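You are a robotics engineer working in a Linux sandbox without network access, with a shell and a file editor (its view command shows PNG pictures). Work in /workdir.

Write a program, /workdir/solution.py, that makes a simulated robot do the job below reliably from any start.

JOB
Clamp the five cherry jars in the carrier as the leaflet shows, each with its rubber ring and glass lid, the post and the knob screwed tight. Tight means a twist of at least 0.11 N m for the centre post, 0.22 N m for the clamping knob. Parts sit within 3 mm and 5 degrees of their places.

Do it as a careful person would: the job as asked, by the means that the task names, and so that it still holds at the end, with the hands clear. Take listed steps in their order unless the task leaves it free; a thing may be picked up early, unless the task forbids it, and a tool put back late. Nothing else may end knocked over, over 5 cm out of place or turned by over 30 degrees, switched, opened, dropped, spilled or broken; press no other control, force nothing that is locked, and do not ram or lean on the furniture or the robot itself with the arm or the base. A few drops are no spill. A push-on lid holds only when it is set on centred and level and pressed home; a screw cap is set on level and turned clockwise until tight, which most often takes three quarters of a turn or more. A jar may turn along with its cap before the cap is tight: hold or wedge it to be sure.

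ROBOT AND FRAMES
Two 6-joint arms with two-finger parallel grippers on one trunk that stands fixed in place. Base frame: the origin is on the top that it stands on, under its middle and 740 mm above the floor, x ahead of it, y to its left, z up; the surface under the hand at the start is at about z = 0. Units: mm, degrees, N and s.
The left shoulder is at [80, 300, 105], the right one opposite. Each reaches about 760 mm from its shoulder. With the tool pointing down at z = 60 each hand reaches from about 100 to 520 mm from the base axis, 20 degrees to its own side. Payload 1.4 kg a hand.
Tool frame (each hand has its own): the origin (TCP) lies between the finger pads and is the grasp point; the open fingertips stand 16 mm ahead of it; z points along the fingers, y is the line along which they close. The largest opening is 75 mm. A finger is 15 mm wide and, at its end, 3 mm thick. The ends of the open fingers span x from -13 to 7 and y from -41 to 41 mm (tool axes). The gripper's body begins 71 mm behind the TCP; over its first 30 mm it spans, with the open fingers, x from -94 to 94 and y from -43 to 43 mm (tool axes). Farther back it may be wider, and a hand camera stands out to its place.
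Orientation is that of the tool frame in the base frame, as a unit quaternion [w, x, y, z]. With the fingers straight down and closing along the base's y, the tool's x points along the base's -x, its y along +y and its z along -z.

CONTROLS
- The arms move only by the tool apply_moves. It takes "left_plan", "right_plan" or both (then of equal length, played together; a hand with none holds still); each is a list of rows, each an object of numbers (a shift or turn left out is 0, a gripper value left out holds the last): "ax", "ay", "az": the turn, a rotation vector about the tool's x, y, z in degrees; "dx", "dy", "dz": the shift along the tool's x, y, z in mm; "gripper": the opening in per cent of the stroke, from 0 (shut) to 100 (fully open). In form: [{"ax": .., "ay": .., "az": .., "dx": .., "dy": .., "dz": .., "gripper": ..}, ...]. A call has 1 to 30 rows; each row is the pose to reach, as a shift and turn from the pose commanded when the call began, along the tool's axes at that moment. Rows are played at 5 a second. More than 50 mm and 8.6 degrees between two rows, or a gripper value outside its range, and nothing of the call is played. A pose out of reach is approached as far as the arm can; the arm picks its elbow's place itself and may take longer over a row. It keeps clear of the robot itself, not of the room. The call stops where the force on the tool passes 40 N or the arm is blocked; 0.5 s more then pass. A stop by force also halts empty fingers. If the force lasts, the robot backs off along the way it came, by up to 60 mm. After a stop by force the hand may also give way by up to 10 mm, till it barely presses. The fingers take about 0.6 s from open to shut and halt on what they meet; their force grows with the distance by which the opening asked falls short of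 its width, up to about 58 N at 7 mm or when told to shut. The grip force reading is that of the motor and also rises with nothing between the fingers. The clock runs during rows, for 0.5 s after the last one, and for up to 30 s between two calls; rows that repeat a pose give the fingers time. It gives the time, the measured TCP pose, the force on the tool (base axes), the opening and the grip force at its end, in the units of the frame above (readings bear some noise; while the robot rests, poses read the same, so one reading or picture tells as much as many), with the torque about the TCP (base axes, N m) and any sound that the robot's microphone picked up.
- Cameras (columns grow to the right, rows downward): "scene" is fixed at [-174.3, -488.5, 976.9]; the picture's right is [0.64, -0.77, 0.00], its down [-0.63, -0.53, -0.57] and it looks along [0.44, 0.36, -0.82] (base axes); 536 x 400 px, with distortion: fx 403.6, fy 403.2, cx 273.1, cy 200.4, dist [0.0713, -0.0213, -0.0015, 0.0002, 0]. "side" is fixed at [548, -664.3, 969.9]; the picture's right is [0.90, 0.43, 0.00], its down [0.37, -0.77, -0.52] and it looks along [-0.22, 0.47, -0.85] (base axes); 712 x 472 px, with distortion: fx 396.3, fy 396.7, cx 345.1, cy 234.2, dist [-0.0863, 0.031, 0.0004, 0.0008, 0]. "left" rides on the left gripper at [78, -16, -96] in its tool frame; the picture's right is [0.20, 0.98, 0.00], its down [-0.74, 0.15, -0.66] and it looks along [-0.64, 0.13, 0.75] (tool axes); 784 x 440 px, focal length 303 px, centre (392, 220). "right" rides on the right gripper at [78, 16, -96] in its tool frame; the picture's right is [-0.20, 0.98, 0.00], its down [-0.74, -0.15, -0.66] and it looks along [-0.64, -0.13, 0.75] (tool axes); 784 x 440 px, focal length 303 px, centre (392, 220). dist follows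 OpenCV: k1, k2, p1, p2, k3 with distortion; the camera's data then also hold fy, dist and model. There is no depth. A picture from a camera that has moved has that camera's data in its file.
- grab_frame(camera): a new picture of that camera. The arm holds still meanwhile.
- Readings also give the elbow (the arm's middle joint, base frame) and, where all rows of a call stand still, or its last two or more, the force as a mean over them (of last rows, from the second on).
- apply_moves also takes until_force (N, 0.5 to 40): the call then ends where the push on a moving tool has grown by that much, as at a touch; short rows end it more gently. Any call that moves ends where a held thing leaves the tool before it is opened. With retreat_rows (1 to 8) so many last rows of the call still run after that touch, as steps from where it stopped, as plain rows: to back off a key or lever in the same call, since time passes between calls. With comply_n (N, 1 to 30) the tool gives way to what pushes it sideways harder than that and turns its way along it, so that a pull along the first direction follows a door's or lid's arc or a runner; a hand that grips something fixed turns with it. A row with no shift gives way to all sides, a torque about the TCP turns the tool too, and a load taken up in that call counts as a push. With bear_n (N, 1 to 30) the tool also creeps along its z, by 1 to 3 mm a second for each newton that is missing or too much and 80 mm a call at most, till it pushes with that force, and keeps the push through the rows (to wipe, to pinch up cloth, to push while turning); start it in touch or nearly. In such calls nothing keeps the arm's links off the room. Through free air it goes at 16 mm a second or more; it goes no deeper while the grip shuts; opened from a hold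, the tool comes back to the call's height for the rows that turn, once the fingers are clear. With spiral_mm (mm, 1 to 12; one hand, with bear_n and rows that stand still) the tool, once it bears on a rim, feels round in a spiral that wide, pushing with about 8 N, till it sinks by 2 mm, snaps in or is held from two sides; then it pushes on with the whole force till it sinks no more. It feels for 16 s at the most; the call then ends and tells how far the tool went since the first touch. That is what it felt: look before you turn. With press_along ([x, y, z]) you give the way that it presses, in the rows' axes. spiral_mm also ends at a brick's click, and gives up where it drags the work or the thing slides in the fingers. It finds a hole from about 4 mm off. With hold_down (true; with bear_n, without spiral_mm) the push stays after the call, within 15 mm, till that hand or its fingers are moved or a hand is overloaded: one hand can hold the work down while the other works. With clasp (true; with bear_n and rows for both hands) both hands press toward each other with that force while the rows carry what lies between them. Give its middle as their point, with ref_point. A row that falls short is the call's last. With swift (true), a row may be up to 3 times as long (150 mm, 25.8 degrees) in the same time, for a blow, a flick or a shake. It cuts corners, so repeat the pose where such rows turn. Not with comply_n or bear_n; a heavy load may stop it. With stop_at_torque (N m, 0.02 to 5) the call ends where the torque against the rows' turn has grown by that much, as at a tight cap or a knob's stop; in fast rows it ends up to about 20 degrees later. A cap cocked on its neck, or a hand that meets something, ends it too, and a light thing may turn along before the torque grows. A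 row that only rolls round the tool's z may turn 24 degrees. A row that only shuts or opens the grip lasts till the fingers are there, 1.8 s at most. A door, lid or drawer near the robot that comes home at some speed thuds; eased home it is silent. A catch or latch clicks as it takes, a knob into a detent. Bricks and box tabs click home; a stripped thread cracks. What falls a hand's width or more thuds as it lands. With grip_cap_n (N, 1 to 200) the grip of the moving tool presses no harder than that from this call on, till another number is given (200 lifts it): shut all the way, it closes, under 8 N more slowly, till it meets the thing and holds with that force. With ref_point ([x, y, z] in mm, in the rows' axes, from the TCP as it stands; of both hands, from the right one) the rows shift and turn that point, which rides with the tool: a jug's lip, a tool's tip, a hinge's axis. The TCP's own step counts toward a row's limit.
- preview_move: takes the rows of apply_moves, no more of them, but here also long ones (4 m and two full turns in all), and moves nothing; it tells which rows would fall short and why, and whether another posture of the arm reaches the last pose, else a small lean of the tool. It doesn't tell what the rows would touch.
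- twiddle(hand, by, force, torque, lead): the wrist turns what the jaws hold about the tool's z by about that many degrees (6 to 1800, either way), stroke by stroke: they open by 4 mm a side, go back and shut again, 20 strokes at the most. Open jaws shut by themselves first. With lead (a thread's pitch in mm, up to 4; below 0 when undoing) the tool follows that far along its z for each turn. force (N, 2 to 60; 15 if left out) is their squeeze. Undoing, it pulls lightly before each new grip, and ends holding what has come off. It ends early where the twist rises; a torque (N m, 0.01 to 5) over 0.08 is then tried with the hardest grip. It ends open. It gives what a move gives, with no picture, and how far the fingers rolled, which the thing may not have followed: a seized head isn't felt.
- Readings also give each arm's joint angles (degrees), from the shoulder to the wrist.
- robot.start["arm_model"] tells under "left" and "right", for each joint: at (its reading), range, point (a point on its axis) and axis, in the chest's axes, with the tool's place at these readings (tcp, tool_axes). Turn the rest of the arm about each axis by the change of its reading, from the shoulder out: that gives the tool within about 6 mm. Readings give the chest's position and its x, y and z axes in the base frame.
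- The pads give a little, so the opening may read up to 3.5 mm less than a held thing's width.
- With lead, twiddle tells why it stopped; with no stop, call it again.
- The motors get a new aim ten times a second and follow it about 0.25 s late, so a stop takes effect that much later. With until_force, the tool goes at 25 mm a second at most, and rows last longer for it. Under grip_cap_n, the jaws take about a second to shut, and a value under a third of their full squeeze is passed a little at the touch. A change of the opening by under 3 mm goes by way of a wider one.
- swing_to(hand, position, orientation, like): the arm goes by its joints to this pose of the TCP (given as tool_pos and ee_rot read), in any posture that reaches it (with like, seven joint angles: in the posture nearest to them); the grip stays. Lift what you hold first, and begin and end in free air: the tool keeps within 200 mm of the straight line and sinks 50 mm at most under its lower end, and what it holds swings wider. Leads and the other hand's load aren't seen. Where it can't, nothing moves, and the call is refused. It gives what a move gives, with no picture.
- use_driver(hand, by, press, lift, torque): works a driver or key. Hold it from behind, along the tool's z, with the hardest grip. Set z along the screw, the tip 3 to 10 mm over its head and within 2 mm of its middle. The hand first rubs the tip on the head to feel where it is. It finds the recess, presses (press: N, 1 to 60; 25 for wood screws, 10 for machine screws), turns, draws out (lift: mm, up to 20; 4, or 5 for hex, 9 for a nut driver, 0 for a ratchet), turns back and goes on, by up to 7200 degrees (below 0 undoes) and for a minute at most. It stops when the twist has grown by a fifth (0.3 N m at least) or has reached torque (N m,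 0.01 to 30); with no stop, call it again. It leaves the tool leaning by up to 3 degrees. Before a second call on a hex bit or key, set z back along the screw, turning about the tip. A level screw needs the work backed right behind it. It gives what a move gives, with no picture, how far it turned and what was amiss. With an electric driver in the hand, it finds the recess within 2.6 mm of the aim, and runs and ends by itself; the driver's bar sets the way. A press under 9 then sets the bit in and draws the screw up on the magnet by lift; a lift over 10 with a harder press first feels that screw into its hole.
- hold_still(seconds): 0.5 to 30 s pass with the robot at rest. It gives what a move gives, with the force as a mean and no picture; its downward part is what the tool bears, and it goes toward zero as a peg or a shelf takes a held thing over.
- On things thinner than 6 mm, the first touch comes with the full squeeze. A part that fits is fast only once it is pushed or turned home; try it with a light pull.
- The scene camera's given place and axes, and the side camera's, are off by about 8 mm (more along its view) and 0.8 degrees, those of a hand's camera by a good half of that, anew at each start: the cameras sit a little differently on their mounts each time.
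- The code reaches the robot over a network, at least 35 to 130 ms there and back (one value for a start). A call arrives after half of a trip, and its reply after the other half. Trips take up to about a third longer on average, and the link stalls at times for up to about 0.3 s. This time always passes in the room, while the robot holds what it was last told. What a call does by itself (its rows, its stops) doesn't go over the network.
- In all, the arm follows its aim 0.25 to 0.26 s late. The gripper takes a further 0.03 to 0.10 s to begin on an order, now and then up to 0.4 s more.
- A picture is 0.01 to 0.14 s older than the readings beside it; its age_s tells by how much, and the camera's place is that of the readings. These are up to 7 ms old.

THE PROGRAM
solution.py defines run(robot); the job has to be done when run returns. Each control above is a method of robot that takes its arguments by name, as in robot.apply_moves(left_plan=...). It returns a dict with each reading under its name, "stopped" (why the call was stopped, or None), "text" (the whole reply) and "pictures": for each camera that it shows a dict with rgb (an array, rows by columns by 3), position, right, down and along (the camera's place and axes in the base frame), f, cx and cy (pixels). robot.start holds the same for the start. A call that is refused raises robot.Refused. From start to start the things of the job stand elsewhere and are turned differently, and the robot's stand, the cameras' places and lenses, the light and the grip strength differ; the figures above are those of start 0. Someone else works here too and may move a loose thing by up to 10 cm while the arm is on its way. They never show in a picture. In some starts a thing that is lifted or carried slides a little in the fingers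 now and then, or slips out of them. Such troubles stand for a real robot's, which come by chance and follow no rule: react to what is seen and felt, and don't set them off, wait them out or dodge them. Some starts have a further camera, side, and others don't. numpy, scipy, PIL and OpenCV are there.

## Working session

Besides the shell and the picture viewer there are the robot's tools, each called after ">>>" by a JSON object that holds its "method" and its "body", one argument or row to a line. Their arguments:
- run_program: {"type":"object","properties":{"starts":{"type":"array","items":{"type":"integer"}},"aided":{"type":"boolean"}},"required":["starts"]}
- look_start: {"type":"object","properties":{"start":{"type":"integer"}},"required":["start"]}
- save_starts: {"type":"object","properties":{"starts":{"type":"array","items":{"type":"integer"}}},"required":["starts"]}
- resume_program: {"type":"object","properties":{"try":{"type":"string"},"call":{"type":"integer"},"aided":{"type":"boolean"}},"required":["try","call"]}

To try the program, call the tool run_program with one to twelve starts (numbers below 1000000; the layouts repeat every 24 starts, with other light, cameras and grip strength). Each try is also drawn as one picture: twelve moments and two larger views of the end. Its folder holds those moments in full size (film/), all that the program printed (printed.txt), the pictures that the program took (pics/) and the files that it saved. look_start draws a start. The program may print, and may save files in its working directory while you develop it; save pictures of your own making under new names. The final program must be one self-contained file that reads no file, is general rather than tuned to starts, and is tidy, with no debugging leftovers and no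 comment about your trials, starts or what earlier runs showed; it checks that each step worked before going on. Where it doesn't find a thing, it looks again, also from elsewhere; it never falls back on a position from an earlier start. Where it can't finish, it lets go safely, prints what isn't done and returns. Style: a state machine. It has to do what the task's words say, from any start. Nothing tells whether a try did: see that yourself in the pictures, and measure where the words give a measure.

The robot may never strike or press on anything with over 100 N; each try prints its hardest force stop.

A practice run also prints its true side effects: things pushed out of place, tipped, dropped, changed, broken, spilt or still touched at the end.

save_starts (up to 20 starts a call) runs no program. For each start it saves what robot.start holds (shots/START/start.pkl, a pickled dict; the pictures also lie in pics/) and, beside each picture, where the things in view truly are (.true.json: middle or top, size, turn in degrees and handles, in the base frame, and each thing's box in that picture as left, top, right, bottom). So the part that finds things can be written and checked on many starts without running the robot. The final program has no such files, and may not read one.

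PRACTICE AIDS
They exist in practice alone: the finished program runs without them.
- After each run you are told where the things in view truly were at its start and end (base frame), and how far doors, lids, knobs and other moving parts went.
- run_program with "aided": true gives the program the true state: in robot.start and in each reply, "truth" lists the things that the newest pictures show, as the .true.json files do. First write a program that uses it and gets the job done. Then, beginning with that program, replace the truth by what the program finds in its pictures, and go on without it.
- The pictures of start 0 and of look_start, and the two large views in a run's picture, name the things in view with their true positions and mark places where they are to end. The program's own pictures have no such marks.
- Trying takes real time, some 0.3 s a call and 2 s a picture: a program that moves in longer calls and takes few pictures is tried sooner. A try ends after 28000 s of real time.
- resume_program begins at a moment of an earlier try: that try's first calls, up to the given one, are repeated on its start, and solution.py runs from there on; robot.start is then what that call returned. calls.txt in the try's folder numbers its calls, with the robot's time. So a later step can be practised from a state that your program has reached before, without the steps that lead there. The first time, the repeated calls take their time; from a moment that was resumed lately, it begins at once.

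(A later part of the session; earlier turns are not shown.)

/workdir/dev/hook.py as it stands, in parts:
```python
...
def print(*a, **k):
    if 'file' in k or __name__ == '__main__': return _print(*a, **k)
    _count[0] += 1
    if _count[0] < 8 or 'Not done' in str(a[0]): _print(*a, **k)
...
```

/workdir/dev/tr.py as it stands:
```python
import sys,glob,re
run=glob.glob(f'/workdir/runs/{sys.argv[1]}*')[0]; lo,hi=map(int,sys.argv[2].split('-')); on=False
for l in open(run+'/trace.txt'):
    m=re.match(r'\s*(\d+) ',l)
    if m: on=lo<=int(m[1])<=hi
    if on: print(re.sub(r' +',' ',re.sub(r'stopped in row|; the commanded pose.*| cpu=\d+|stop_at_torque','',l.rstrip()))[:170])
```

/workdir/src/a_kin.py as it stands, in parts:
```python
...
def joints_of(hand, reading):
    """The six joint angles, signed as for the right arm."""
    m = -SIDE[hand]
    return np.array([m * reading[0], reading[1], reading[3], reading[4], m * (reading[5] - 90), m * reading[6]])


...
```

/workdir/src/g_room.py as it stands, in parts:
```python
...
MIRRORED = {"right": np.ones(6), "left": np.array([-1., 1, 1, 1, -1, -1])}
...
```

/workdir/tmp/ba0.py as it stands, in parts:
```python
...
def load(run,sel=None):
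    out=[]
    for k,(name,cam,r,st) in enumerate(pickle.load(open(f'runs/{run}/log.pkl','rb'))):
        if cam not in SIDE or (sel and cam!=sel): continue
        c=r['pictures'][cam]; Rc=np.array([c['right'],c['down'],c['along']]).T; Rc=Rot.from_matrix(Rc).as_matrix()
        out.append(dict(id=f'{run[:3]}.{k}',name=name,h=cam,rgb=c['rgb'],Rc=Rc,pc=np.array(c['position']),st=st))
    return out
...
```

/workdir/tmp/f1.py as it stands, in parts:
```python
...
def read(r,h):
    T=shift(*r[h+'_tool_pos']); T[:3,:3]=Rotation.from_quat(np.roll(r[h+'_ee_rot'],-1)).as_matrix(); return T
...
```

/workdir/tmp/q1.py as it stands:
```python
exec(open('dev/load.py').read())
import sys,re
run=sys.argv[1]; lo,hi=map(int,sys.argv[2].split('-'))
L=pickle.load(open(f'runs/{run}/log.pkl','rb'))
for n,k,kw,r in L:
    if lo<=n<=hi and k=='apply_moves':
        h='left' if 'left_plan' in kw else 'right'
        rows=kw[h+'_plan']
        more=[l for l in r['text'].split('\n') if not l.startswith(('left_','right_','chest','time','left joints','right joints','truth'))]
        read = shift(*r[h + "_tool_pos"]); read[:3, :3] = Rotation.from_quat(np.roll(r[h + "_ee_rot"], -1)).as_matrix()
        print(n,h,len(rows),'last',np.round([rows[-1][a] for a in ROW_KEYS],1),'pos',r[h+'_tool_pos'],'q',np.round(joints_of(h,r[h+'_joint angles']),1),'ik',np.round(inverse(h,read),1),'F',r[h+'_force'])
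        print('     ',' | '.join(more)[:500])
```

```bash
cd /workdir && timeout 100 python tmp/q1.py 025_start64 610-630; python dev/tr.py 025_start64 610-630; sed -n 590,612p runs/025_start64/trace.txt | cut -c1-200
```

```text
610 left 11 last [ -0.2   3.5 -45.5   0.4  13.7  -0. ] pos [141.9, -217.3, 81.5] q [-85.   54.6  35.1  83.5   1.8 108.8] ik [-85.   54.4  35.4  83.3   1.8 108.8] F [0.0, -0.5, 0.3]
      left hand out of reach, approached as far as the arm can: row 2 (row 2: the arm would meet the other arm; short by 7.0 mm and 2.0 degrees)
611 left 2 last [ 0.  0.  0. -0. -0.  0.] pos [141.9, -217.3, 81.5] q [-85.   54.6  35.1  83.5   1.8 108.8] ik [-85.   54.4  35.4  83.3   1.8 108.8] F [0.2, -0.7, 0.8]
      
612 left 11 last [ -0.2   3.5 -45.5   0.4  13.7  -0. ] pos [141.9, -217.3, 81.5] q [-85.   54.6  35.1  83.5   1.8 108.8] ik [-85.   54.4  35.4  83.3   1.8 108.8] F [0.5, -0.3, 0.9]
      left hand out of reach, approached as far as the arm can: row 2 (row 2: the arm would meet the other arm; short by 7.0 mm and 2.0 degrees)
613 left 2 last [ 0.  0.  0. -0. -0.  0.] pos [141.9, -217.3, 81.5] q [-85.   54.6  35.1  83.5   1.8 108.8] ik [-85.   54.4  35.4  83.3   1.8 108.8] F [-0.1, 0.9, -0.3]
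      
614 left 11 last [ -0.2   3.5 -45.5   0.4  13.7  -0. ] pos [141.9, -217.3, 81.5] q [-85.   54.6  35.1  83.5   1.8 108.8] ik [-85.   54.4  35.4  83.3   1.8 108.8] F [-0.5, 0.4, 0.0]
      left hand out of reach, approached as far as the arm can: row 2 (row 2: the arm would meet the other arm; short by 8.0 mm and 2.0 degrees)
615 left 2 last [ 0.  0.  0. -0. -0.  0.] pos [141.9, -217.3, 81.5] q [-85.   54.6  35.1  83.5   1.8 108.8] ik [-85.   54.4  35.4  83.3   1.8 108.8] F [-0.2, -0.1, -0.2]
      
616 left 11 last [ -0.2   3.5 -45.5   0.4  13.7  -0. ] pos [141.9, -217.3, 81.5] q [-85.   54.6  35.1  83.5   1.8 108.8] ik [-85.   54.4  35.4  83.3   1.8 108.8] F [0.3, 0.0, -0.2]
      left hand out of reach, approached as far as the arm can: row 2 (row 2: the arm would meet the other arm; short by 7.0 mm and 2.0 degrees)
617 left 2 last [ 0.  0.  0. -0. -0.  0.] pos [141.9, -217.3, 81.5] q [-85.   54.6  35.1  83.5   1.8 108.8] ik [-85.   54.4  35.4  83.3   1.8 108.8] F [-0.2, 1.6, 0.1]
      
618 left 11 last [ -0.2   3.5 -45.5   0.4  13.7  -0. ] pos [141.9, -217.3, 81.5] q [-85.   54.6  35.1  83.5   1.8 108.8] ik [-85.   54.4  35.4  83.3   1.8 108.8] F [-0.4, 1.1, 0.5]
      left hand out of reach, approached as far as the arm can: row 2 (row 2: the arm would meet the other arm; short by 8.0 mm and 2.0 degrees)
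619 left 2 last [ 0.  0.  0. -0. -0.  0.] pos [141.9, -217.3, 81.5] q [-85.   54.6  35.1  83.5   1.8 108.8] ik [-85.   54.4  35.4  83.3   1.8 108.8] F [0.2, -0.3, 0.2]
      
620 left 11 last [ -0.2   3.5 -45.5   0.4  13.7  -0. ] pos [141.9, -217.3, 81.5] q [-85.   54.6  35.1  83.5   1.8 108.8] ik [-85.   54.4  35.4  83.3   1.8 108.8] F [0.1, -0.3, -0.5]
      left hand out of reach, approached as far as the arm can: row 2 (row 2: the arm would meet the other arm; short by 8.0 mm and 2.0 degrees)
621 left 2 last [ 0.  0.  0. -0. -0.  0.] pos [141.9, -217.3, 81.5] q [-85.   54.6  35.1  83.5   1.8 108.8] ik [-85.   54.4  35.4  83.3   1.8 108.8] F [-0.1, -0.1, 0.7]
      
622 left 11 last [ -0.2   3.5 -45.5   0.4  13.7  -0. ] pos [141.9, -217.3, 81.5] q [-85.   54.6  35.1  83.5   1.8 108.8] ik [-85.   54.4  35.4  83.3   1.8 108.8] F [0.7, 0.0, -0.2]
      left hand out of reach, approached as far as the arm can: row 2 (row 2: the arm would meet the other arm; short by 8.0 mm and 2.0 degrees)
623 left 2 last [ 0.  0.  0. -0. -0.  0.] pos [141.9, -217.3, 81.5] q [-85.   54.6  35.1  83.5   1.8 108.8] ik [-85.   54.4  35.4  83.3   1.8 108.8] F [-0.3, -0.1, 0.2]
      
624 left 11 last [ -0.2   3.5 -45.5   0.4  13.7  -0. ] pos [141.9, -217.3, 81.5] q [-85.   54.6  35.1  83.5   1.8 108.8] ik [-85.   54.4  35.4  83.3   1.8 108.8] F [-0.2, 0.2, 0.2]
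      left hand out of reach, approached as far as the arm can: row 2 (row 2: the arm would meet the other arm; short by 7.0 mm and 2.0 degrees)
625 left 2 last [ 0.  0.  0. -0. -0.  0.] pos [141.9, -217.3, 81.5] q [-85.   54.6  35.1  83.5   1.8 108.8] ik [-85.   54.4  35.4  83.3   1.8 108.8] F [0.3, -0.2, -0.3]
      
626 left 11 last [ -0.2   3.5 -45.5   0.4  13.7  -0. ] pos [141.9, -217.3, 81.5] q [-85.   54.6  35.1  83.5   1.8 108.8] ik [-85.   54.4  35.4  83.3   1.8 108.8] F [0.2, 0.2, -0.9]
      left hand out of reach, approached as far as the arm can: row 2 (row 2: the arm would meet the other arm; short by 7.0 mm and 2.0 degrees)
627 left 2 last [ 0.  0.  0. -0. -0.  0.] pos [141.9, -217.3, 81.5] q [-85.   54.6  35.1  83.5   1.8 108.8] ik [-85.   54.4  35.4  83.3   1.8 108.8] F [-0.2, -0.2, 0.1]
      
628 left 11 last [ -0.2   3.5 -45.5   0.4  13.7  -0. ] pos [141.9, -217.3, 81.5] q [-85.   54.6  35.1  83.5   1.8 108.8] ik [-85.   54.4  35.4  83.3   1.8 108.8] F [0.6, 0.1, 0.1]
      left hand out of reach, approached as far as the arm can: row 2 (row 2: the arm would meet the other arm; short by 8.0 mm and 2.0 degrees)
629 left 2 last [ 0.  0.  0. -0. -0.  0.] pos [141.9, -217.3, 81.5] q [-85.   54.6  35.1  83.5   1.8 108.8] ik [-85.   54.4  35.4  83.3   1.8 108.8] F [-0.7, 0.9, -0.6]
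      
630 left 11 last [ -0.2   3.5 -45.5   0.4  13.7  -0. ] pos [141.9, -217.3, 81.5] q [-85.   54.6  35.1  83.5   1.8 108.8] ik [-85.   54.4  35.4  83.3   1.8 108.8] F [-0.1, 0.1, 0.2]
      left hand out of reach, approached as far as the arm can: row 2 (row 2: the arm would meet the other arm; short by 8.0 mm and 2.0 degrees)
 610 11r rel[-351.8 91.6 -76.8] tilt 0.1 yaw -72 F[0 -0 0] Tz 0.03 gap 74.9/0 left hand out of reach, approached as far as the arm can: row 2 (row 2: the arm would meet t
TROUBLE the arm falls short of a pose
610 RECOVER lid t=1059
 611 2r rel[-351.8 91.6 -76.8] tilt 0.1 yaw -72 F[0 -1 1] Tz 0.00 gap 74.9/0
 612 11r rel[-351.8 91.6 -76.8] tilt 0.1 yaw -72 F[0 -0 1] Tz -0.01 gap 74.9/0 left hand out of reach, approached as far as the arm can: row 2 (row 2: the arm would meet 
TROUBLE the arm falls short of a pose
612 RECOVER lid t=1061
 613 2r rel[-351.8 91.6 -76.8] tilt 0.1 yaw -72 F[-0 1 -0] Tz 0.02 gap 74.9/0
 614 11r rel[-351.8 91.6 -76.8] tilt 0.1 yaw -72 F[-0 0 0] Tz 0.01 gap 74.9/0 left hand out of reach, approached as far as the arm can: row 2 (row 2: the arm would meet t
TROUBLE the arm falls short of a pose
614 RECOVER lid t=1063
 615 2r rel[-351.8 91.6 -76.8] tilt 0.1 yaw -72 F[-0 -0 -0] Tz 0.03 gap 74.9/0
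 616 11r rel[-351.8 91.6 -76.8] tilt 0.1 yaw -72 F[0 0 -0] Tz 0.00 gap 74.9/0 left hand out of reach, approached as far as the arm can: row 2 (row 2: the arm would meet t
TROUBLE the arm falls short of a pose
616 RECOVER lid t=1065
 617 2r rel[-351.8 91.6 -76.8] tilt 0.1 yaw -72 F[-0 2 0] Tz -0.03 gap 74.9/0
 618 11r rel[-351.8 91.6 -76.8] tilt 0.1 yaw -72 F[-0 1 0] Tz 0.02 gap 74.9/0 left hand out of reach, approached as far as the arm can: row 2 (row 2: the arm would meet t
TROUBLE the arm falls short of a pose
618 RECOVER lid t=1067
 619 2r rel[-351.8 91.6 -76.8] tilt 0.1 yaw -72 F[0 -0 0] Tz 0.00 gap 74.9/0
 620 11r rel[-351.8 91.6 -76.8] tilt 0.1 yaw -72 F[0 -0 -0] Tz 0.02 gap 74.9/0 left hand out of reach, approached as far as the arm can: row 2 (row 2: the arm would meet 
TROUBLE the arm falls short of a pose
620 RECOVER lid t=1069
 621 2r rel[-351.8 91.6 -76.8] tilt 0.1 yaw -72 F[-0 -0 1] Tz 0.00 gap 74.9/0
 622 11r rel[-351.8 91.6 -76.8] tilt 0.1 yaw -72 F[1 0 -0] Tz 0.00 gap 74.9/0 left hand out of reach, approached as far as the arm can: row 2 (row 2: the arm would meet t
TROUBLE the arm falls short of a pose
622 RECOVER lid t=1071
 623 2r rel[-351.8 91.6 -76.8] tilt 0.1 yaw -72 F[-0 -0 0] Tz 0.00 gap 74.9/0
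 624 11r rel[-351.8 91.6 -76.8] tilt 0.1 yaw -72 F[-0 0 0] Tz 0.01 gap 74.9/0 left hand out of reach, approached as far as the arm can: row 2 (row 2: the arm would meet t
TROUBLE the arm falls short of a pose
624 RECOVER lid t=1073
 625 2r rel[-351.8 91.6 -76.8] tilt 0.1 yaw -72 F[0 -0 -0] Tz 0.03 gap 74.9/0
 626 11r rel[-351.8 91.6 -76.8] tilt 0.1 yaw -72 F[0 0 -1] Tz 0.03 gap 74.9/0 left hand out of reach, approached as far as the arm can: row 2 (row 2: the arm would meet t
TROUBLE the arm falls short of a pose
626 RECOVER lid t=1075
 627 2r rel[-351.8 91.6 -76.8] tilt 0.1 yaw -72 F[-0 -0 0] Tz 0.05 gap 74.9/0
 628 11r rel[-351.8 91.6 -76.8] tilt 0.1 yaw -72 F[1 0 0] Tz -0.01 gap 74.9/0 left hand out of reach, approached as far as the arm can: row 2 (row 2: the arm would meet t
TROUBLE the arm falls short of a pose
628 RECOVER lid t=1077
 629 2r rel[-351.8 91.6 -76.8] tilt 0.1 yaw -72 F[-1 1 -1] Tz -0.01 gap 74.9/0
 630 11r rel[-351.8 91.6 -76.8] tilt 0.1 yaw -72 F[-0 0 0] Tz 0.02 gap 74.9/0 left hand out of reach, approached as far as the arm can: row 2 (row 2: the arm would meet t
TROUBLE the arm falls short of a pose
630 RECOVER lid t=1079
  509 LOOK seen rel[0.1 0.0 -0.2] tilt 0.0 yaw -0 RRLJRlP 
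OFFSET True [0.1 -0.2 0.0 0.0] [271 89 84]y153t0
509 CHOOSE   t=945 cpu=212
  510 26r rel[-66.0 -0.0 -76.5] tilt 0.0 yaw -144 F[1 -1 2] Tz 0.01 gap 66.1/0  
510 APPROACH lid left at [149 -196 -0] pitch 16 -> [345 110 77] t=952 cpu=213
  511 25r hand[81.4 32.2 73.6 -1.7 -0.9 13.5] F[-2 3 -2] Tz 0.03 gap 74.9/0  
  512 LOOK seen hand[81.1 32.0 73.8 -1.6 -0.9 13.5] klss 
  513 5r hand[-0.5 -0.3 43.3 0.2 -0.2 -0.1] F[0 -0 1] Tz 0.05 gap 74.9/0  
  514 LOOK seen hand[0.1 -0.5 43.4 0.1 -0.1 -0.1] l 
514 GRASP lid  t=960 cpu=214
  515 7r hand[0.7 0.4 29.3 0.7 0.0 -0.0] F[0 -5 1] Tz 0.03 gap 74.9/0  left hand out of reach, approached as far as the arm can: row 3 (row 3: the arm would meet the robot's body; short by 5.0 mm and 
TROUBLE the arm falls short of a pose
515 RECOVER lid  t=962 cpu=214
  516 2r rel[-351.8 91.6 -76.8] tilt 0.1 yaw -72 F[2 -6 0] Tz 0.03 gap 74.9/0  
  517 8r rel[-351.8 91.6 -76.8] tilt 0.1 yaw -72 F[-0 3 -2] Tz -0.01 gap 74.9/0  
  518 LOOK seen rel[-351.8 91.6 -76.8] tilt 0.1 yaw -72 l 
518 CHOOSE   t=965 cpu=214
518 APPROACH lid left at [149 -196 -0] pitch 0 -> [345 110 77] t=965 cpu=215
  519 LOOK seen hand[1.4 1.1 75.6 -8.8 22.6 71.0] l 
  520 17r hand[8.0 1.6 47.3 -1.0 0.5 2.2] F[-0 -3 1] Tz 0.01 gap 74.9/0  left hand out of reach, approached as far as the arm can: row 15 (row 15: the arm would meet the other arm; short by 5.0 mm and
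TROUBLE the arm falls short of a pose
520 RECOVER lid  t=970 cpu=215
  521 2r rel[-351.8 91.6 -76.8] tilt 0.1 yaw -72 F[1 -2 0] Tz 0.01 gap 74.9/0  
```

```bash
cd /workdir && python - <<'E'
exec(open('dev/load.py').read())
import re,glob
for f in sorted(glob.glob('runs/025_start*/log.pkl')):
    L=pickle.load(open(f,'rb')); last=None; c=0
    for n,k,kw,r in L:
        if k=='apply_moves' and 'out of reach' in r['text']:
            h='left' if 'left_plan' in kw else 'right'
            q=np.round(joints_of(h,r[h+'_joint angles'])*MIRRORED[h])
            if last is not None and np.abs(q-last).max()<2: continue
            last=q
            m=[l for l in r['text'].split('\n') if 'out of reach' in l][0]
            print(f[9:16],n,h,len(kw[h+'_plan']),q,np.round(r[h+'_tool_pos']),m.split('can:')[1][:130])
E
grep -E "^[0-9]+ (APPROACH|STRADDLE|SEARCH)|OFFSET|TROUBLE" runs/025_start53/trace.txt | cut -c1-130 | head -60
```

```text
start53 227 right 5 [ 86.  36.  72.  69.  -9. 101.] [ 24. 149.  67.]  row 3 (row 3: the arm would meet the robot's body; short by 8.0 mm and 0.0 degrees)
start53 236 right 5 [85. 39. 67. 73. -9. 93.] [ 27. 149.  68.]  row 3 (row 3: the arm would meet the robot's body; short by 8.0 mm and 0.0 degrees)
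start53 245 right 5 [ 90.  37.  69.  73.   1. 111.] [ 26. 150.  66.]  row 3 (row 3: the arm would meet the robot's body; short by 5.0 mm and 0.0 degrees)
start53 254 right 5 [ 82.  36.  76.  66. -19.  97.] [ 25. 150.  69.]  row 3 (row 3: the arm would meet the robot's body; short by 9.0 mm and 0.0 degrees)
start53 263 right 5 [ 82.  32.  82.  60. -19. 105.] [ 24. 150.  70.]  row 3 (row 3: the arm would meet the robot's body; short by 10.0 mm and 0.0 degrees)
start53 305 right 5 [ 82.  39.  70.  70. -20.  90.] [ 25. 149.  68.]  row 3 (row 3: the arm would meet the robot's body; short by 7.0 mm and 0.0 degrees)
start53 310 right 9 [88. 41. 54. 85. -2. 95.] [ 27. 149. 109.]  row 8 (row 8: the arm would meet the other arm; short by 2.0 mm and 3.0 degrees)
start53 314 right 5 [89. 39. 65. 75.  1. 97.] [ 26. 148.  64.]  row 3 (row 3: the arm would meet the robot's body; short by 4.0 mm and 0.0 degrees)
start53 316 right 8 [89. 39. 59. 80.  1. 97.] [ 25. 150.  91.]  row 5 (row 5: the arm would meet the other arm; short by 7.0 mm and 0.0 degrees)
start59 572 left 4 [ 89.  31.  87.  42. -11. -23.] [  51. -146.   33.]  row 2 (row 2: the arm would meet the robot's body; short by 9.0 mm and 0.0 degrees)
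start59 577 left 22 [88. 42. 60. 68. -2. 12.] [  64. -145.   67.]  row 15 (row 15: the arm would meet the other arm; short by 4.0 mm and 3.0 degrees)
start63 229 right 6 [  88.   39.   53.   83.   -1. -107.] [118. 167. 126.]  row 4 (row 4: the arm would meet the other arm; short by 17.0 mm and 3.0 degrees)
start64 515 left 7 [ 81.  54.  39.  70. -12. -42.] [ 138. -216.   64.]  row 3 (row 3: the arm would meet the robot's body; short by 5.0 mm and 0.0 degrees)
start64 520 left 17 [  85.   54.   36.   83.   -2. -109.] [ 143. -216.   80.]  row 15 (row 15: the arm would meet the other arm; short by 5.0 mm and 1.0 degrees)
44 APPROACH post right at [428 -466 7] pitch 0 -> [323 -58 6] t=78 cpu=21
46 APPROACH post right at [429 -466 7] pitch 0 -> [323 -58 6] t=102 cpu=22
OFFSET True [0.0 5.4 0.1 0.0] 
70 STRADDLE post  t=139 cpu=31
131 APPROACH jar left at [303 259 -0] pitch 0 -> [270 -97 8] t=323 cpu=53
OFFSET True [1.0 0.7 0.3 0.0] [267 -94 46]y14t0
162 APPROACH jar right at [113 55 -0] pitch 0 -> [389 -59 8] t=383 cpu=67
OFFSET True [0.9 0.7 0.0 0.0] [388 -56 46]y-92t0
191 APPROACH jar left at [337 113 -0] pitch 10 -> [344 4 8] t=438 cpu=85
OFFSET True [1.0 0.5 0.1 0.0] [342 5 46]y-152t0
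220 APPROACH jar right at [28 145 0] pitch 10 -> [270 -20 8] t=484 cpu=95
TROUBLE the arm falls short of a pose
230 APPROACH jar right at [28 145 0] pitch 10 -> [270 -20 8] t=499 cpu=98
TROUBLE the arm falls short of a pose
239 APPROACH jar right at [28 145 0] pitch 0 -> [270 -20 8] t=511 cpu=101
TROUBLE the arm falls short of a pose
248 APPROACH jar right at [29 145 0] pitch 20 -> [270 -20 8] t=522 cpu=104
TROUBLE the arm falls short of a pose
257 APPROACH jar right at [29 145 0] pitch 20 -> [270 -20 8] t=534 cpu=107
TROUBLE the arm falls short of a pose
267 APPROACH jar left at [207 318 0] pitch 0 -> [270 -20 8] t=553 cpu=110
OFFSET True [0.5 0.4 0.1 0.0] [268 -18 46]y-37t0
298 APPROACH jar right at [29 145 0] pitch 20 -> [344 -121 8] t=611 cpu=121
TROUBLE the arm falls short of a pose
308 APPROACH jar right at [30 144 0] pitch 0 -> [344 -121 8] t=626 cpu=124
TROUBLE the arm falls short of a pose
TROUBLE the arm falls short of a pose
320 APPROACH jar left at [29 144 0] pitch 24 -> [344 -121 8] t=650 cpu=128
OFFSET True [0.6 0.7 0.0 0.0] [341 -120 46]y14t0
349 APPROACH ring right at [509 -50 16] pitch 16 -> [343 -122 74] t=708 cpu=143
TROUBLE stopped in row 17 (right hand): the held thing left the tool; the commanded pose is now the measured one
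367 APPROACH ring left at [470 268 16] pitch 0 -> SPOT[190 80 0] t=744 cpu=153
393 APPROACH ring right at [191 80 0] pitch 8 -> [344 -122 74] t=793 cpu=165
OFFSET True [0.7 -0.1 0.1 0.0] [343 -124 76]y-73t0
420 APPROACH ring left at [483 188 16] pitch 8 -> [269 -96 74] t=844 cpu=178
OFFSET True [1.0 -0.2 0.0 0.2] [263 -98 76]y-144t0
445 APPROACH ring left at [492 108 16] pitch 10 -> [270 -20 74] t=881 cpu=189
OFFSET True [1.6 -0.3 0.0 0.1] [265 -16 76]y144t0
471 APPROACH ring right at [478 -215 0] pitch 0 -> [344 4 74] t=928 cpu=200
OFFSET True [2.0 0.1 0.0 1.1] [341 10 76]y73t180
498 APPROACH ring left at [501 22 16] pitch 24 -> SPOT[190 80 0] t=977 cpu=215
523 APPROACH ring right at [190 81 0] pitch 0 -> [390 -57 75] t=1017 cpu=224
OFFSET True [0.6 -0.1 0.2 3.1] [392 -57 76]y-3t0
549 APPROACH lid right at [334 -350 0] pitch 8 -> [344 4 76] t=1059 cpu=237
OFFSET True [1.0 -0.4 0.1 0.0] [341 5 84]y29t0
575 APPROACH lid right at [260 -547 -0] pitch 8 -> [390 -57 76] t=1102 cpu=246
OFFSET True [0.8 -0.4 0.1 0.0] [387 -56 84]y89t0
600 APPROACH lid right at [219 -382 -0] pitch 0 -> [269 -96 76] t=1141 cpu=254
OFFSET True [0.1 -0.1 0.0 0.0] [268 -95 84]y-107t0
627 APPROACH lid right at [241 -294 -0] pitch 0 -> [270 -20 76] t=1184 cpu=264
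OFFSET True [0.9 -0.4 0.0 0.0] [269 -18 84]y-58t0
653 APPROACH lid right at [249 -211 -0] pitch 0 -> [343 -121 76] t=1227 cpu=270
OFFSET True [0.5 -0.2 0.1 0.0] [342 -120 84]y154t0
679 APPROACH star right at [466 -327 0] pitch 16 -> [323 -58 89] t=1264 cpu=275
TROUBLE stopped in row 14 (right hand): the held thing left the tool; the commanded pose is now the measured one
695 SEARCH star  t=1290 cpu=279
697 SEARCH star  t=1292 cpu=280
699 SEARCH star  t=1299 cpu=281
702 APPROACH star right at [368 -183 0] pitch 24 -> [323 -58 89] t=1309 cpu=283
706 SEARCH star  t=1321 cpu=285
```

```bash
cd /workdir && grep -h -B0 "left the tool" runs/0[12]*_start*/trace.txt | grep -v TROUBLE | wc -l; for f in runs/0[12]*_start*/trace.txt; do awk -v f=$f '/^[0-9]+ [A-Z]+ /{st=$0} /TROUBLE.*(left the tool|not in the hand)/{print substr(f,6,12), substr(st,1,40)}' $f; done; grep -l "STRAYED" runs/025*/trace.txt; for s in 48 50 53 59 60 63 64 65 67 68 69 70; do echo == $s; tail -12 runs/025_start$s/printed.txt | cut -c1-150; done
```

```text
21
017_start27/ 48 GRASP ring  t=103 cpu=18
017_start33/ 48 GRASP ring  t=102 cpu=18
020_start28/ 576 CARRY lid  t=1198 cpu=230
020_start32/ 239 CARRY jar  t=518 cpu=92
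025_start48/ 62 SEAT post  t=127 cpu=28
025_start53/ 362 CARRY ring  t=725 cpu=145
025_start53/ 691 CARRY star  t=1282 cpu=278
025_start59/ 505 GRASP lid  t=934 cpu=217
025_start68/ 165 CARRY jar  t=364 cpu=60
025_start68/ 506 CARRY ring  t=1027 cpu=302
runs/025_start50/trace.txt
runs/025_start53/trace.txt
runs/025_start59/trace.txt
runs/025_start60/trace.txt
runs/025_start63/trace.txt
runs/025_start64/trace.txt
runs/025_start65/trace.txt
runs/025_start67/trace.txt
runs/025_start68/trace.txt
runs/025_start69/trace.txt
runs/025_start70/trace.txt
== 48
Trouble in the step 'seat': stopped in row 1 (right hand): the held thing left the tool; the commanded pose is now the measured one
Not done: post
Not done: jar
Not done: ring
Not done: lid
Not done: star
Not done: washer
Not done: knob
== 50
Trouble in the step 'search': there is no clear way
Trouble in the step 'search': there is no clear way
Trouble in the step 'search': there is no clear way
Not done: washer
Not done: knob
== 53
Trouble in the step 'grasp': the arm falls short of a pose
Trouble in the step 'grasp': the arm falls short of a pose
Trouble in the step 'grasp': the arm falls short of a pose
Trouble in the step 'grasp': the arm falls short of a pose
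Trouble in the step 'grasp': the arm falls short of a pose
Trouble in the step 'grasp': the arm falls short of a pose
Trouble in the step 'grasp': the arm falls short of a pose
Not done: star
Not done: washer
Not done: knob
== 59
Trouble in the step 'grasp': stopped in row 5 (right hand): the held thing left the tool; the commanded pose is now the measured one
Trouble in the step 'grasp': the arm falls short of a pose
Trouble in the step 'approach': the arm falls short of a pose
== 60
== 63
Trouble in the step 'recover': the arm falls short of a pose
Trouble in the step 'recover': the arm falls short of a pose
Trouble in the step 'recover': the arm falls short of a pose
Trouble in the step 'recover': the arm falls short of a pose
Trouble in the step 'recover': the arm falls short of a pose
Trouble in the step 'recover': the arm falls short of a pose
Not done: jar
Not done: ring
Not done: lid
Not done: star
Not done: washer
Not done: knob
== 64
Trouble in the step 'grasp': the arm falls short of a pose
Trouble in the step 'approach': the arm falls short of a pose
Trouble in the step 'recover': the arm falls short of a pose
Trouble in the step 'recover': the arm falls short of a pose
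Trouble in the step 'recover': the arm falls short of a pose
Trouble in the step 'recover': the arm falls short of a pose
Trouble in the step 'recover': the arm falls short of a pose
Not done: lid
Not done: star
Not done: washer
Not done: knob
== 65
Trouble in the step 'grasp': the fingers missed the ring
== 67
Trouble in the step 'carry': there is no clear way
Trouble in the step 'carry': there is no clear way
== 68
Trouble in the step 'carry': stopped in row 8 (left hand): the held thing left the tool; the commanded pose is now the measured one
Trouble in the step 'carry': there is no clear way
Trouble in the step 'carry': there is no clear way
Trouble in the step 'carry': there is no clear way
Trouble in the step 'carry': there is no clear way
Trouble in the step 'carry': there is no clear way
Trouble in the step 'carry': there is no clear way
Not done: ring
Not done: lid
Not done: star
Not done: washer
Not done: knob
== 69
== 70
```

```bash
cd /workdir && python dev/tr.py 025_start48 44-100; python dev/tr.py 025_start53 679-740
```

```text
44 CHOOSE t=78
44 APPROACH post right at [417 -492 7] pitch 0 -> [304 -48 6] t=78
 45 14r hand[-50.9 -23.1 111.1 -2.7 -13.6 -39.2] F[-2 1 -1] Tz -0.04 gap 42.9/0
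 46 LOOK seen hand[-50.9 -23.8 111.2 -4.2 -13.4 -26.6] kwllssp
46 CHOOSE t=101
46 APPROACH post right at [417 -491 7] pitch 0 -> [304 -48 6] t=101
 47 LOOK seen hand[-50.9 -23.8 111.3 -2.5 -14.0 -40.9] kwllssp
 48 17r hand[-1.8 1.3 40.2 0.1 0.3 -0.0] F[-2 1 -0] Tz 0.00 gap 42.9/0
 49 LOOK seen hand[-1.4 0.5 39.8 0.1 0.2 0.2] kllllssp
49 GRASP post t=107
 50 6r hand[-0.6 0.3 9.0 0.2 0.4 0.3] F[-1 0 0] Tz -0.07 gap 42.9/0
 51 LOOK seen hand[-0.5 0.2 9.0 0.2 0.5 0.2] kllllssp
 52 4r hand[0.1 0.3 -0.4 -0.0 0.2 0.2] F[1 -1 0] Tz 0.00 gap 42.9/0
 53 LOOK seen hand[0.1 0.2 -0.9 0.0 0.2 0.1] klllssp
 54 2r hand[0.7 -0.3 -0.3 0.1 -0.0 0.1] F[2 -2 2] Tz 0.01 gap 17.8/57
 55 5r rel[38.6 -455.4 24.6] tilt 0.2 yaw -22 F[0 0 -4] Tz -0.02 gap 17.8/58
 56 LOOK seen rel[38.3 -455.4 24.0] tilt 0.3 yaw -19 klwlllsp inhand[0.4 -0.1 -0.2 -0.3 0.1 -2.7]
56 CARRY post t=115
 57 21r rel[57.0 -47.8 75.6] tilt 8.3 yaw 34 F[-1 -1 -2] Tz 0.00 gap 17.8/58
 58 LOOK seen rel[56.6 -47.4 75.0] tilt 8.4 yaw 34 crrrjlp inhand[0.3 -0.1 -0.1 -0.2 0.1 -2.7]
 59 6r rel[0.3 -1.7 33.9] tilt 0.6 yaw 50 F[1 0 -0] Tz 0.00 gap 17.8/58
 60 LOOK seen rel[0.6 -1.5 33.6] tilt 0.3 yaw 50 crjlp inhand[0.2 -0.1 -0.1 -0.2 0.1 -2.8]
 61 6r rel[0.9 -1.0 15.0] tilt 0.3 yaw 51 F[-0 -1 -1] Tz 0.01 gap 17.8/58
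 62 LOOK seen rel[0.9 -1.2 14.7] tilt 0.2 yaw 51 cjjlp inhand[0.2 -0.1 -0.1 -0.2 0.1 -2.8]
62 SEAT post t=127
 63 4r rel[0.7 -1.2 9.6] tilt 0.1 yaw 51 F[0 2 0] Tz 0.01 gap 0.0/44
 64 3r rel[0.9 -1.5 9.4] tilt 0.1 yaw 51 F[1 -1 -0] Tz -0.01 gap 0.0/45 STOP 1 (right hand): the held thing left the tool
TROUBLE 1 (right hand): the held thing left the tool
64 RECOVER post t=131
 65 2r rel[1.0 -1.6 9.4] tilt 0.2 yaw 51 F[0 1 0] Tz -0.04 gap 9.9/0
 66 8r rel[1.0 -1.6 -6.3] tilt 0.0 yaw 51 F[-0 0 -2] Tz 0.00 gap 9.9/0
 67 LOOK UNSEEN rel[1.1 -1.6 -6.3] tilt 0.0 yaw 51 crrjjjl
67 CHOOSE t=134
67 SEARCH post t=134
 68 29r F[-2 -2 -1] Tz 0.02 gap 9.9/0
 69 LOOK UNSEEN ckrrrjws
69 CHOOSE t=142
69 SEARCH post t=142
 70 14r F[-2 -1 -2] Tz -0.02 gap 9.9/0
 71 LOOK UNSEEN crrrjj
71 CHOOSE t=146
71 SEARCH post t=146
 72 27r F[-0 1 -1] Tz -0.01 gap 9.9/0
 73 LOOK UNSEEN cklls
73 CHOOSE t=153
73 SEARCH post t=153
 74 20r F[-2 -2 -2] Tz 0.01 gap 9.9/0
 75 LOOK UNSEEN ckrrjj
75 CHOOSE t=158
75 SEARCH post t=158
 76 21r F[1 0 -2] Tz -0.01 gap 9.9/0
 77 LOOK UNSEEN cjj
77 CHOOSE t=164
77 SEARCH post t=164
 78 30r F[-0 -1 -1] Tz 0.01 gap 9.9/0
 79 3r F[-1 1 -2] Tz -0.05 gap 9.9/0
 80 16r F[-1 1 -2] Tz -0.01 gap 74.9/0
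 81 LOOK UNSEEN crrrjwls
81 CHOOSE t=176
81 SEARCH post t=176
 82 16r F[2 2 2] Tz -0.01 gap 74.9/0
 83 23r F[0 2 2] Tz 0.01 gap 9.9/0
 84 LOOK UNSEEN rrrjjrjj
84 CHOOSE t=186
84 SEARCH post t=186
 85 23r F[0 -1 2] Tz 0.04 gap 9.9/0
 86 27r F[-2 0 -2] Tz 0.01 gap 74.9/0
 87 LOOK UNSEEN crrjj
87 CHOOSE t=198
87 SEARCH post t=198
 88 27r F[1 0 -0] Tz -0.05 gap 74.9/0
 89 13r F[-1 -0 -2] Tz 0.06 gap 9.9/0
 90 LOOK UNSEEN ckjwlss
90 CHOOSE t=208
90 SEARCH post t=208
 91 17r F[-2 -1 -1] Tz 0.00 gap 9.9/0
 92 LOOK UNSEEN ckrrlwll
92 CHOOSE t=212
92 SEARCH post t=212
 93 26r F[2 -1 2] Tz 0.03 gap 9.9/0
 94 8r F[0 2 2] Tz 0.02 gap 74.9/0
 95 LOOK UNSEEN rrrjjj
95 CHOOSE t=221
95 SEARCH post t=221
 96 8r F[-2 0 -1] Tz -0.02 gap 74.9/0
 97 LOOK UNSEEN jrjr
97 CHOOSE t=224
97 SEARCH post t=224
 98 8r F[1 0 1] Tz 0.03 gap 74.9/0
 99 8r F[0 -1 2] Tz 0.07 gap 9.9/0
 100 LOOK UNSEEN lllss
100 CHOOSE t=228
100 SEARCH post t=228
 679 LOOK seen rel[-0.3 0.4 -0.2] tilt 0.1 yaw 0 lkRJLLssP
OFFSET True [0.5 -0.2 0.1 0.0] [342 -120 84]y154t0
679 CHOOSE t=1264
679 APPROACH star right at [466 -327 0] pitch 16 -> [323 -58 89] t=1264
 680 12r hand[-38.2 83.1 77.5 6.2 6.5 -25.4] F[-4 1 -1] Tz -0.04 gap 50.5/0
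 681 LOOK seen hand[-38.2 83.8 77.3 6.1 6.5 -25.2] kss
 682 6r hand[1.1 -0.4 46.0 0.2 0.3 -0.4] F[-0 0 1] Tz -0.01 gap 50.5/0
 683 LOOK seen hand[1.0 -0.1 45.8 0.1 0.1 -0.3] kss
683 GRASP star t=1271
 684 7r hand[-0.0 -0.5 11.8 0.1 -0.1 0.2] F[1 -0 1] Tz 0.01 gap 50.5/0
 685 LOOK seen hand[-0.1 -0.5 11.3 0.0 0.0 0.2] kss
 686 4r hand[-0.3 -0.0 2.0 -0.1 -0.1 0.2] F[-1 0 1] Tz -0.03 gap 50.5/0
 687 LOOK seen hand[-0.1 -0.4 2.3 -0.0 -0.1 0.2] ks
 688 3r hand[0.2 0.1 0.3 -0.0 -0.1 0.2] F[-0 -0 1] Tz -0.03 gap 50.5/0
 689 2r hand[0.2 0.5 0.3 0.1 0.1 0.2] F[2 -0 2] Tz 0.03 gap 26.8/33
 690 5r rel[142.3 -267.9 -73.0] tilt 0.3 yaw 68 F[2 -0 -3] Tz -0.03 gap 26.8/33
 691 LOOK seen rel[141.8 -268.3 -73.8] tilt 0.4 yaw 68 kss inhand[0.0 -0.0 0.1 0.1 0.0 0.1]
691 CARRY star t=1282
 692 14r rel[7.9 -92.1 103.3] tilt 0.8 yaw 72 F[2 1 2] Tz 0.02 gap 0.0/0 STOP 14 (right hand): the held thing left the tool
TROUBLE 14 (right hand): the held thing left the tool
692 RECOVER star t=1287
 693 2r rel[7.6 -92.1 103.4] tilt 0.7 yaw 72 F[0 0 -0] Tz -0.01 gap 10.1/0
 694 8r rel[7.8 -92.4 -88.3] tilt 0.1 yaw 72 F[-0 -1 -1] Tz 0.01 gap 10.1/0
 695 LOOK UNSEEN rel[7.8 -92.4 -88.3] tilt 0.1 yaw 72 LLLs
695 CHOOSE t=1290
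695 SEARCH star t=1290
 696 5r F[2 1 1] Tz 0.00 gap 10.1/0
 697 LOOK UNSEEN RRLLLLLsP
697 CHOOSE t=1292
697 SEARCH star t=1292
 698 24r F[0 1 1] Tz -0.03 gap 10.1/0
 699 LOOK UNSEEN LLLLLP
699 CHOOSE t=1299
699 SEARCH star t=1299
 700 30r F[2 1 0] Tz 0.03 gap 10.1/0
 701 10r F[1 0 1] Tz -0.01 gap 10.1/0
 702 LOOK seen Rwss
702 CHOOSE t=1309
702 APPROACH star right at [368 -183 0] pitch 24 -> [323 -58 89] t=1309
 703 24r hand[-61.9 -39.7 86.9 -6.7 20.2 -61.7] F[-2 -0 -0] Tz -0.04 gap 50.7/0
 704 LOOK UNSEEN hand[-62.5 -40.0 87.0 -6.7 20.1 -61.6] RJ
 705 13r hand[-0.7 1.0 46.9 -0.1 -0.2 -0.4] F[-1 -0 0] Tz 0.00 gap 50.7/0
 706 LOOK UNSEEN hand[-1.2 -0.3 45.5 -0.2 -0.0 -0.6] RJw
706 CHOOSE t=1321
706 SEARCH star t=1321
 707 15r F[1 -0 1] Tz 0.01 gap 50.7/0
 708 LOOK UNSEEN RLkLLP
708 CHOOSE t=1326
708 SEARCH star t=1326
 709 14r F[-0 -0 -2] Tz 0.03 gap 50.7/0
 710 30r F[0 0 -2] Tz 0.04 gap 15.8/0
 711 3r F[0 1 0] Tz 0.00 gap 15.8/0
 712 LOOK UNSEEN wLL
712 CHOOSE t=1338
712 SEARCH star t=1338
 713 22r F[-3 2 -3] Tz -0.01 gap 15.8/0
 714 LOOK UNSEEN RRLkJLLLP
714 CHOOSE t=1343
714 SEARCH star t=1343
 715 16r F[1 1 2] Tz -0.04 gap 15.8/0
 716 22r F[-0 -1 -0] Tz -0.04 gap 50.7/0
 717 LOOK UNSEEN
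717 CHOOSE t=1353
717 SEARCH star t=1353
 718 22r F[-0 -1 3] Tz -0.04 gap 50.7/0
 719 27r F[1 0 0] Tz 0.02 gap 15.8/0
 720 LOOK UNSEEN RRLL
720 CHOOSE t=1365
720 SEARCH star t=1365
 721 27r F[0 1 -1] Tz -0.04 gap 15.8/0
 722 13r F[2 0 2] Tz 0.01 gap 50.7/0
 723 LOOK seen STRAYED-star cRJLs
723 CHOOSE t=1375
723 APPROACH star right at [380 -182 0] pitch 10 -> [323 -58 89] t=1375
 724 12r hand[-55.4 -5.1 103.6 -10.4 -13.4 17.7] F[-2 -0 -1] Tz 0.03 gap 50.7/0
 725 LOOK UNSEEN hand[-55.6 -5.0 104.6 -10.4 -13.4 17.8] LkL
725 CHOOSE t=1379
725 SEARCH star t=1379
 726 29r F[2 1 0] Tz 0.00 gap 50.7/0
 727 LOOK seen STRAYED-star cRLkJLLs
727 CHOOSE t=1387
727 APPROACH star right at [368 -185 0] pitch 10 -> [323 -58 89] t=1387
 728 20r hand[-40.4 -28.1 89.5 -17.9 -11.7 79.7] F[0 1 1] Tz 0.01 gap 50.7/0
 729 LOOK UNSEEN hand[-40.9 -27.4 89.4 -17.9 -11.7 79.8] cRkLsP
729 CHOOSE t=1393
729 SEARCH star t=1393
 730 12r F[-0 0 -1] Tz -0.06 gap 50.7/0
 731 9r F[1 2 0] Tz 0.03 gap 15.8/0
 732 LOOK UNSEEN
732 CHOOSE t=1399
732 SEARCH star t=1399
 733 8r F[-2 -1 -2] Tz -0.02 gap 15.8/0
 734 LOOK UNSEEN
734 CHOOSE t=1402
734 SEARCH star t=1402
 735 8r F[0 1 1] Tz 0.02 gap 15.8/0
 736 7r F[0 0 2] Tz 0.03 gap 50.7/0
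 737 LOOK UNSEEN s
737 CHOOSE t=1406
737 SEARCH star t=1406
 738 7r F[-2 0 -2] Tz 0.00 gap 50.7/0
 739 LOOK UNSEEN s
739 CHOOSE t=1408
739 SEARCH star t=1408
 740 21r F[-1 -0 0] Tz -0.03 gap 50.7/0
```

```bash
cd /workdir && cat dev/show.py; ls runs/025_start48 | grep -v -E "^(ck|look)"; ls runs/025_start48/film; python dev/show.py 025_start48 62,67,69,71,75,77 0.8
```

```text
exec(open('dev/load.py').read())
def replay(f,scale=1,box=(0,0,784,440),do=True,raw=False):
    sc,h,s,tag=undump(f)[:4]; s=unpack(s); arm=sc.arms[h]; pic=sc.picture_of(arm,s)
    if do: sc.follow(arm,pic)
    x0,y0,x1,y1=box; im=cv2.resize(s,None,fx=scale,fy=scale,interpolation=cv2.INTER_CUBIC)
    view=inv(arm.pose@arm.mount)
    for t in sc.things*(not raw):
        T=view@t.pose
        if T[2,3]<-50 or norm(T[:3,3])>500: continue
        o=Outline(pic,t.kind,T,[(u.kind,view@u.pose) for u in sc.things if u is not t and norm(u.at-t.at)<150])
        if len(o.points): draw(im,o,scale,(0,255,255) if t.seen else (255,0,255))
    return lab(im[int(y0*scale):int(y1*scale),int(x0*scale):int(x1*scale)],f'{f[-8:-4]} {tag}')
if __name__=='__main__':
    run=glob.glob(f'runs/{sys.argv[1]}*')[0]; fs=sorted(glob.glob(run+'/look*.pkl'))
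    a=sys.argv[2]; raw='r' in a; a=a.strip('r')
    if '-' in a: lo,hi=map(int,a.split('-')); fs=[f for f in fs if lo<=int(f[-8:-4])<=hi]
    elif a!='all': fs=[f for f in fs if int(f[-8:-4]) in map(int,a.split(','))]
    scale=float(sys.argv[3]) if len(sys.argv)>3 else 1; box=eval(sys.argv[4]) if len(sys.argv)>4 else (150,0,650,400)
    sheet([replay(f,scale,box,raw=raw) for f in fs],max(int(1620/((box[2]-box[0])*scale)),1),'tmp/a.png'); print([f[-8:-4] for f in fs])
calls.txt
film
film.png
log.pkl
pics
printed.txt
solution.py
trace.txt
00_0s.png
01_18s.png
02_43s.png
03_78s.png
04_114s.png
05_142s.png
06_176s.png
07_213s.png
08_256s.png
09_322s.png
10_379s.png
11_439s.png
['0062', '0067', '0069', '0071', '0075', '0077']
```

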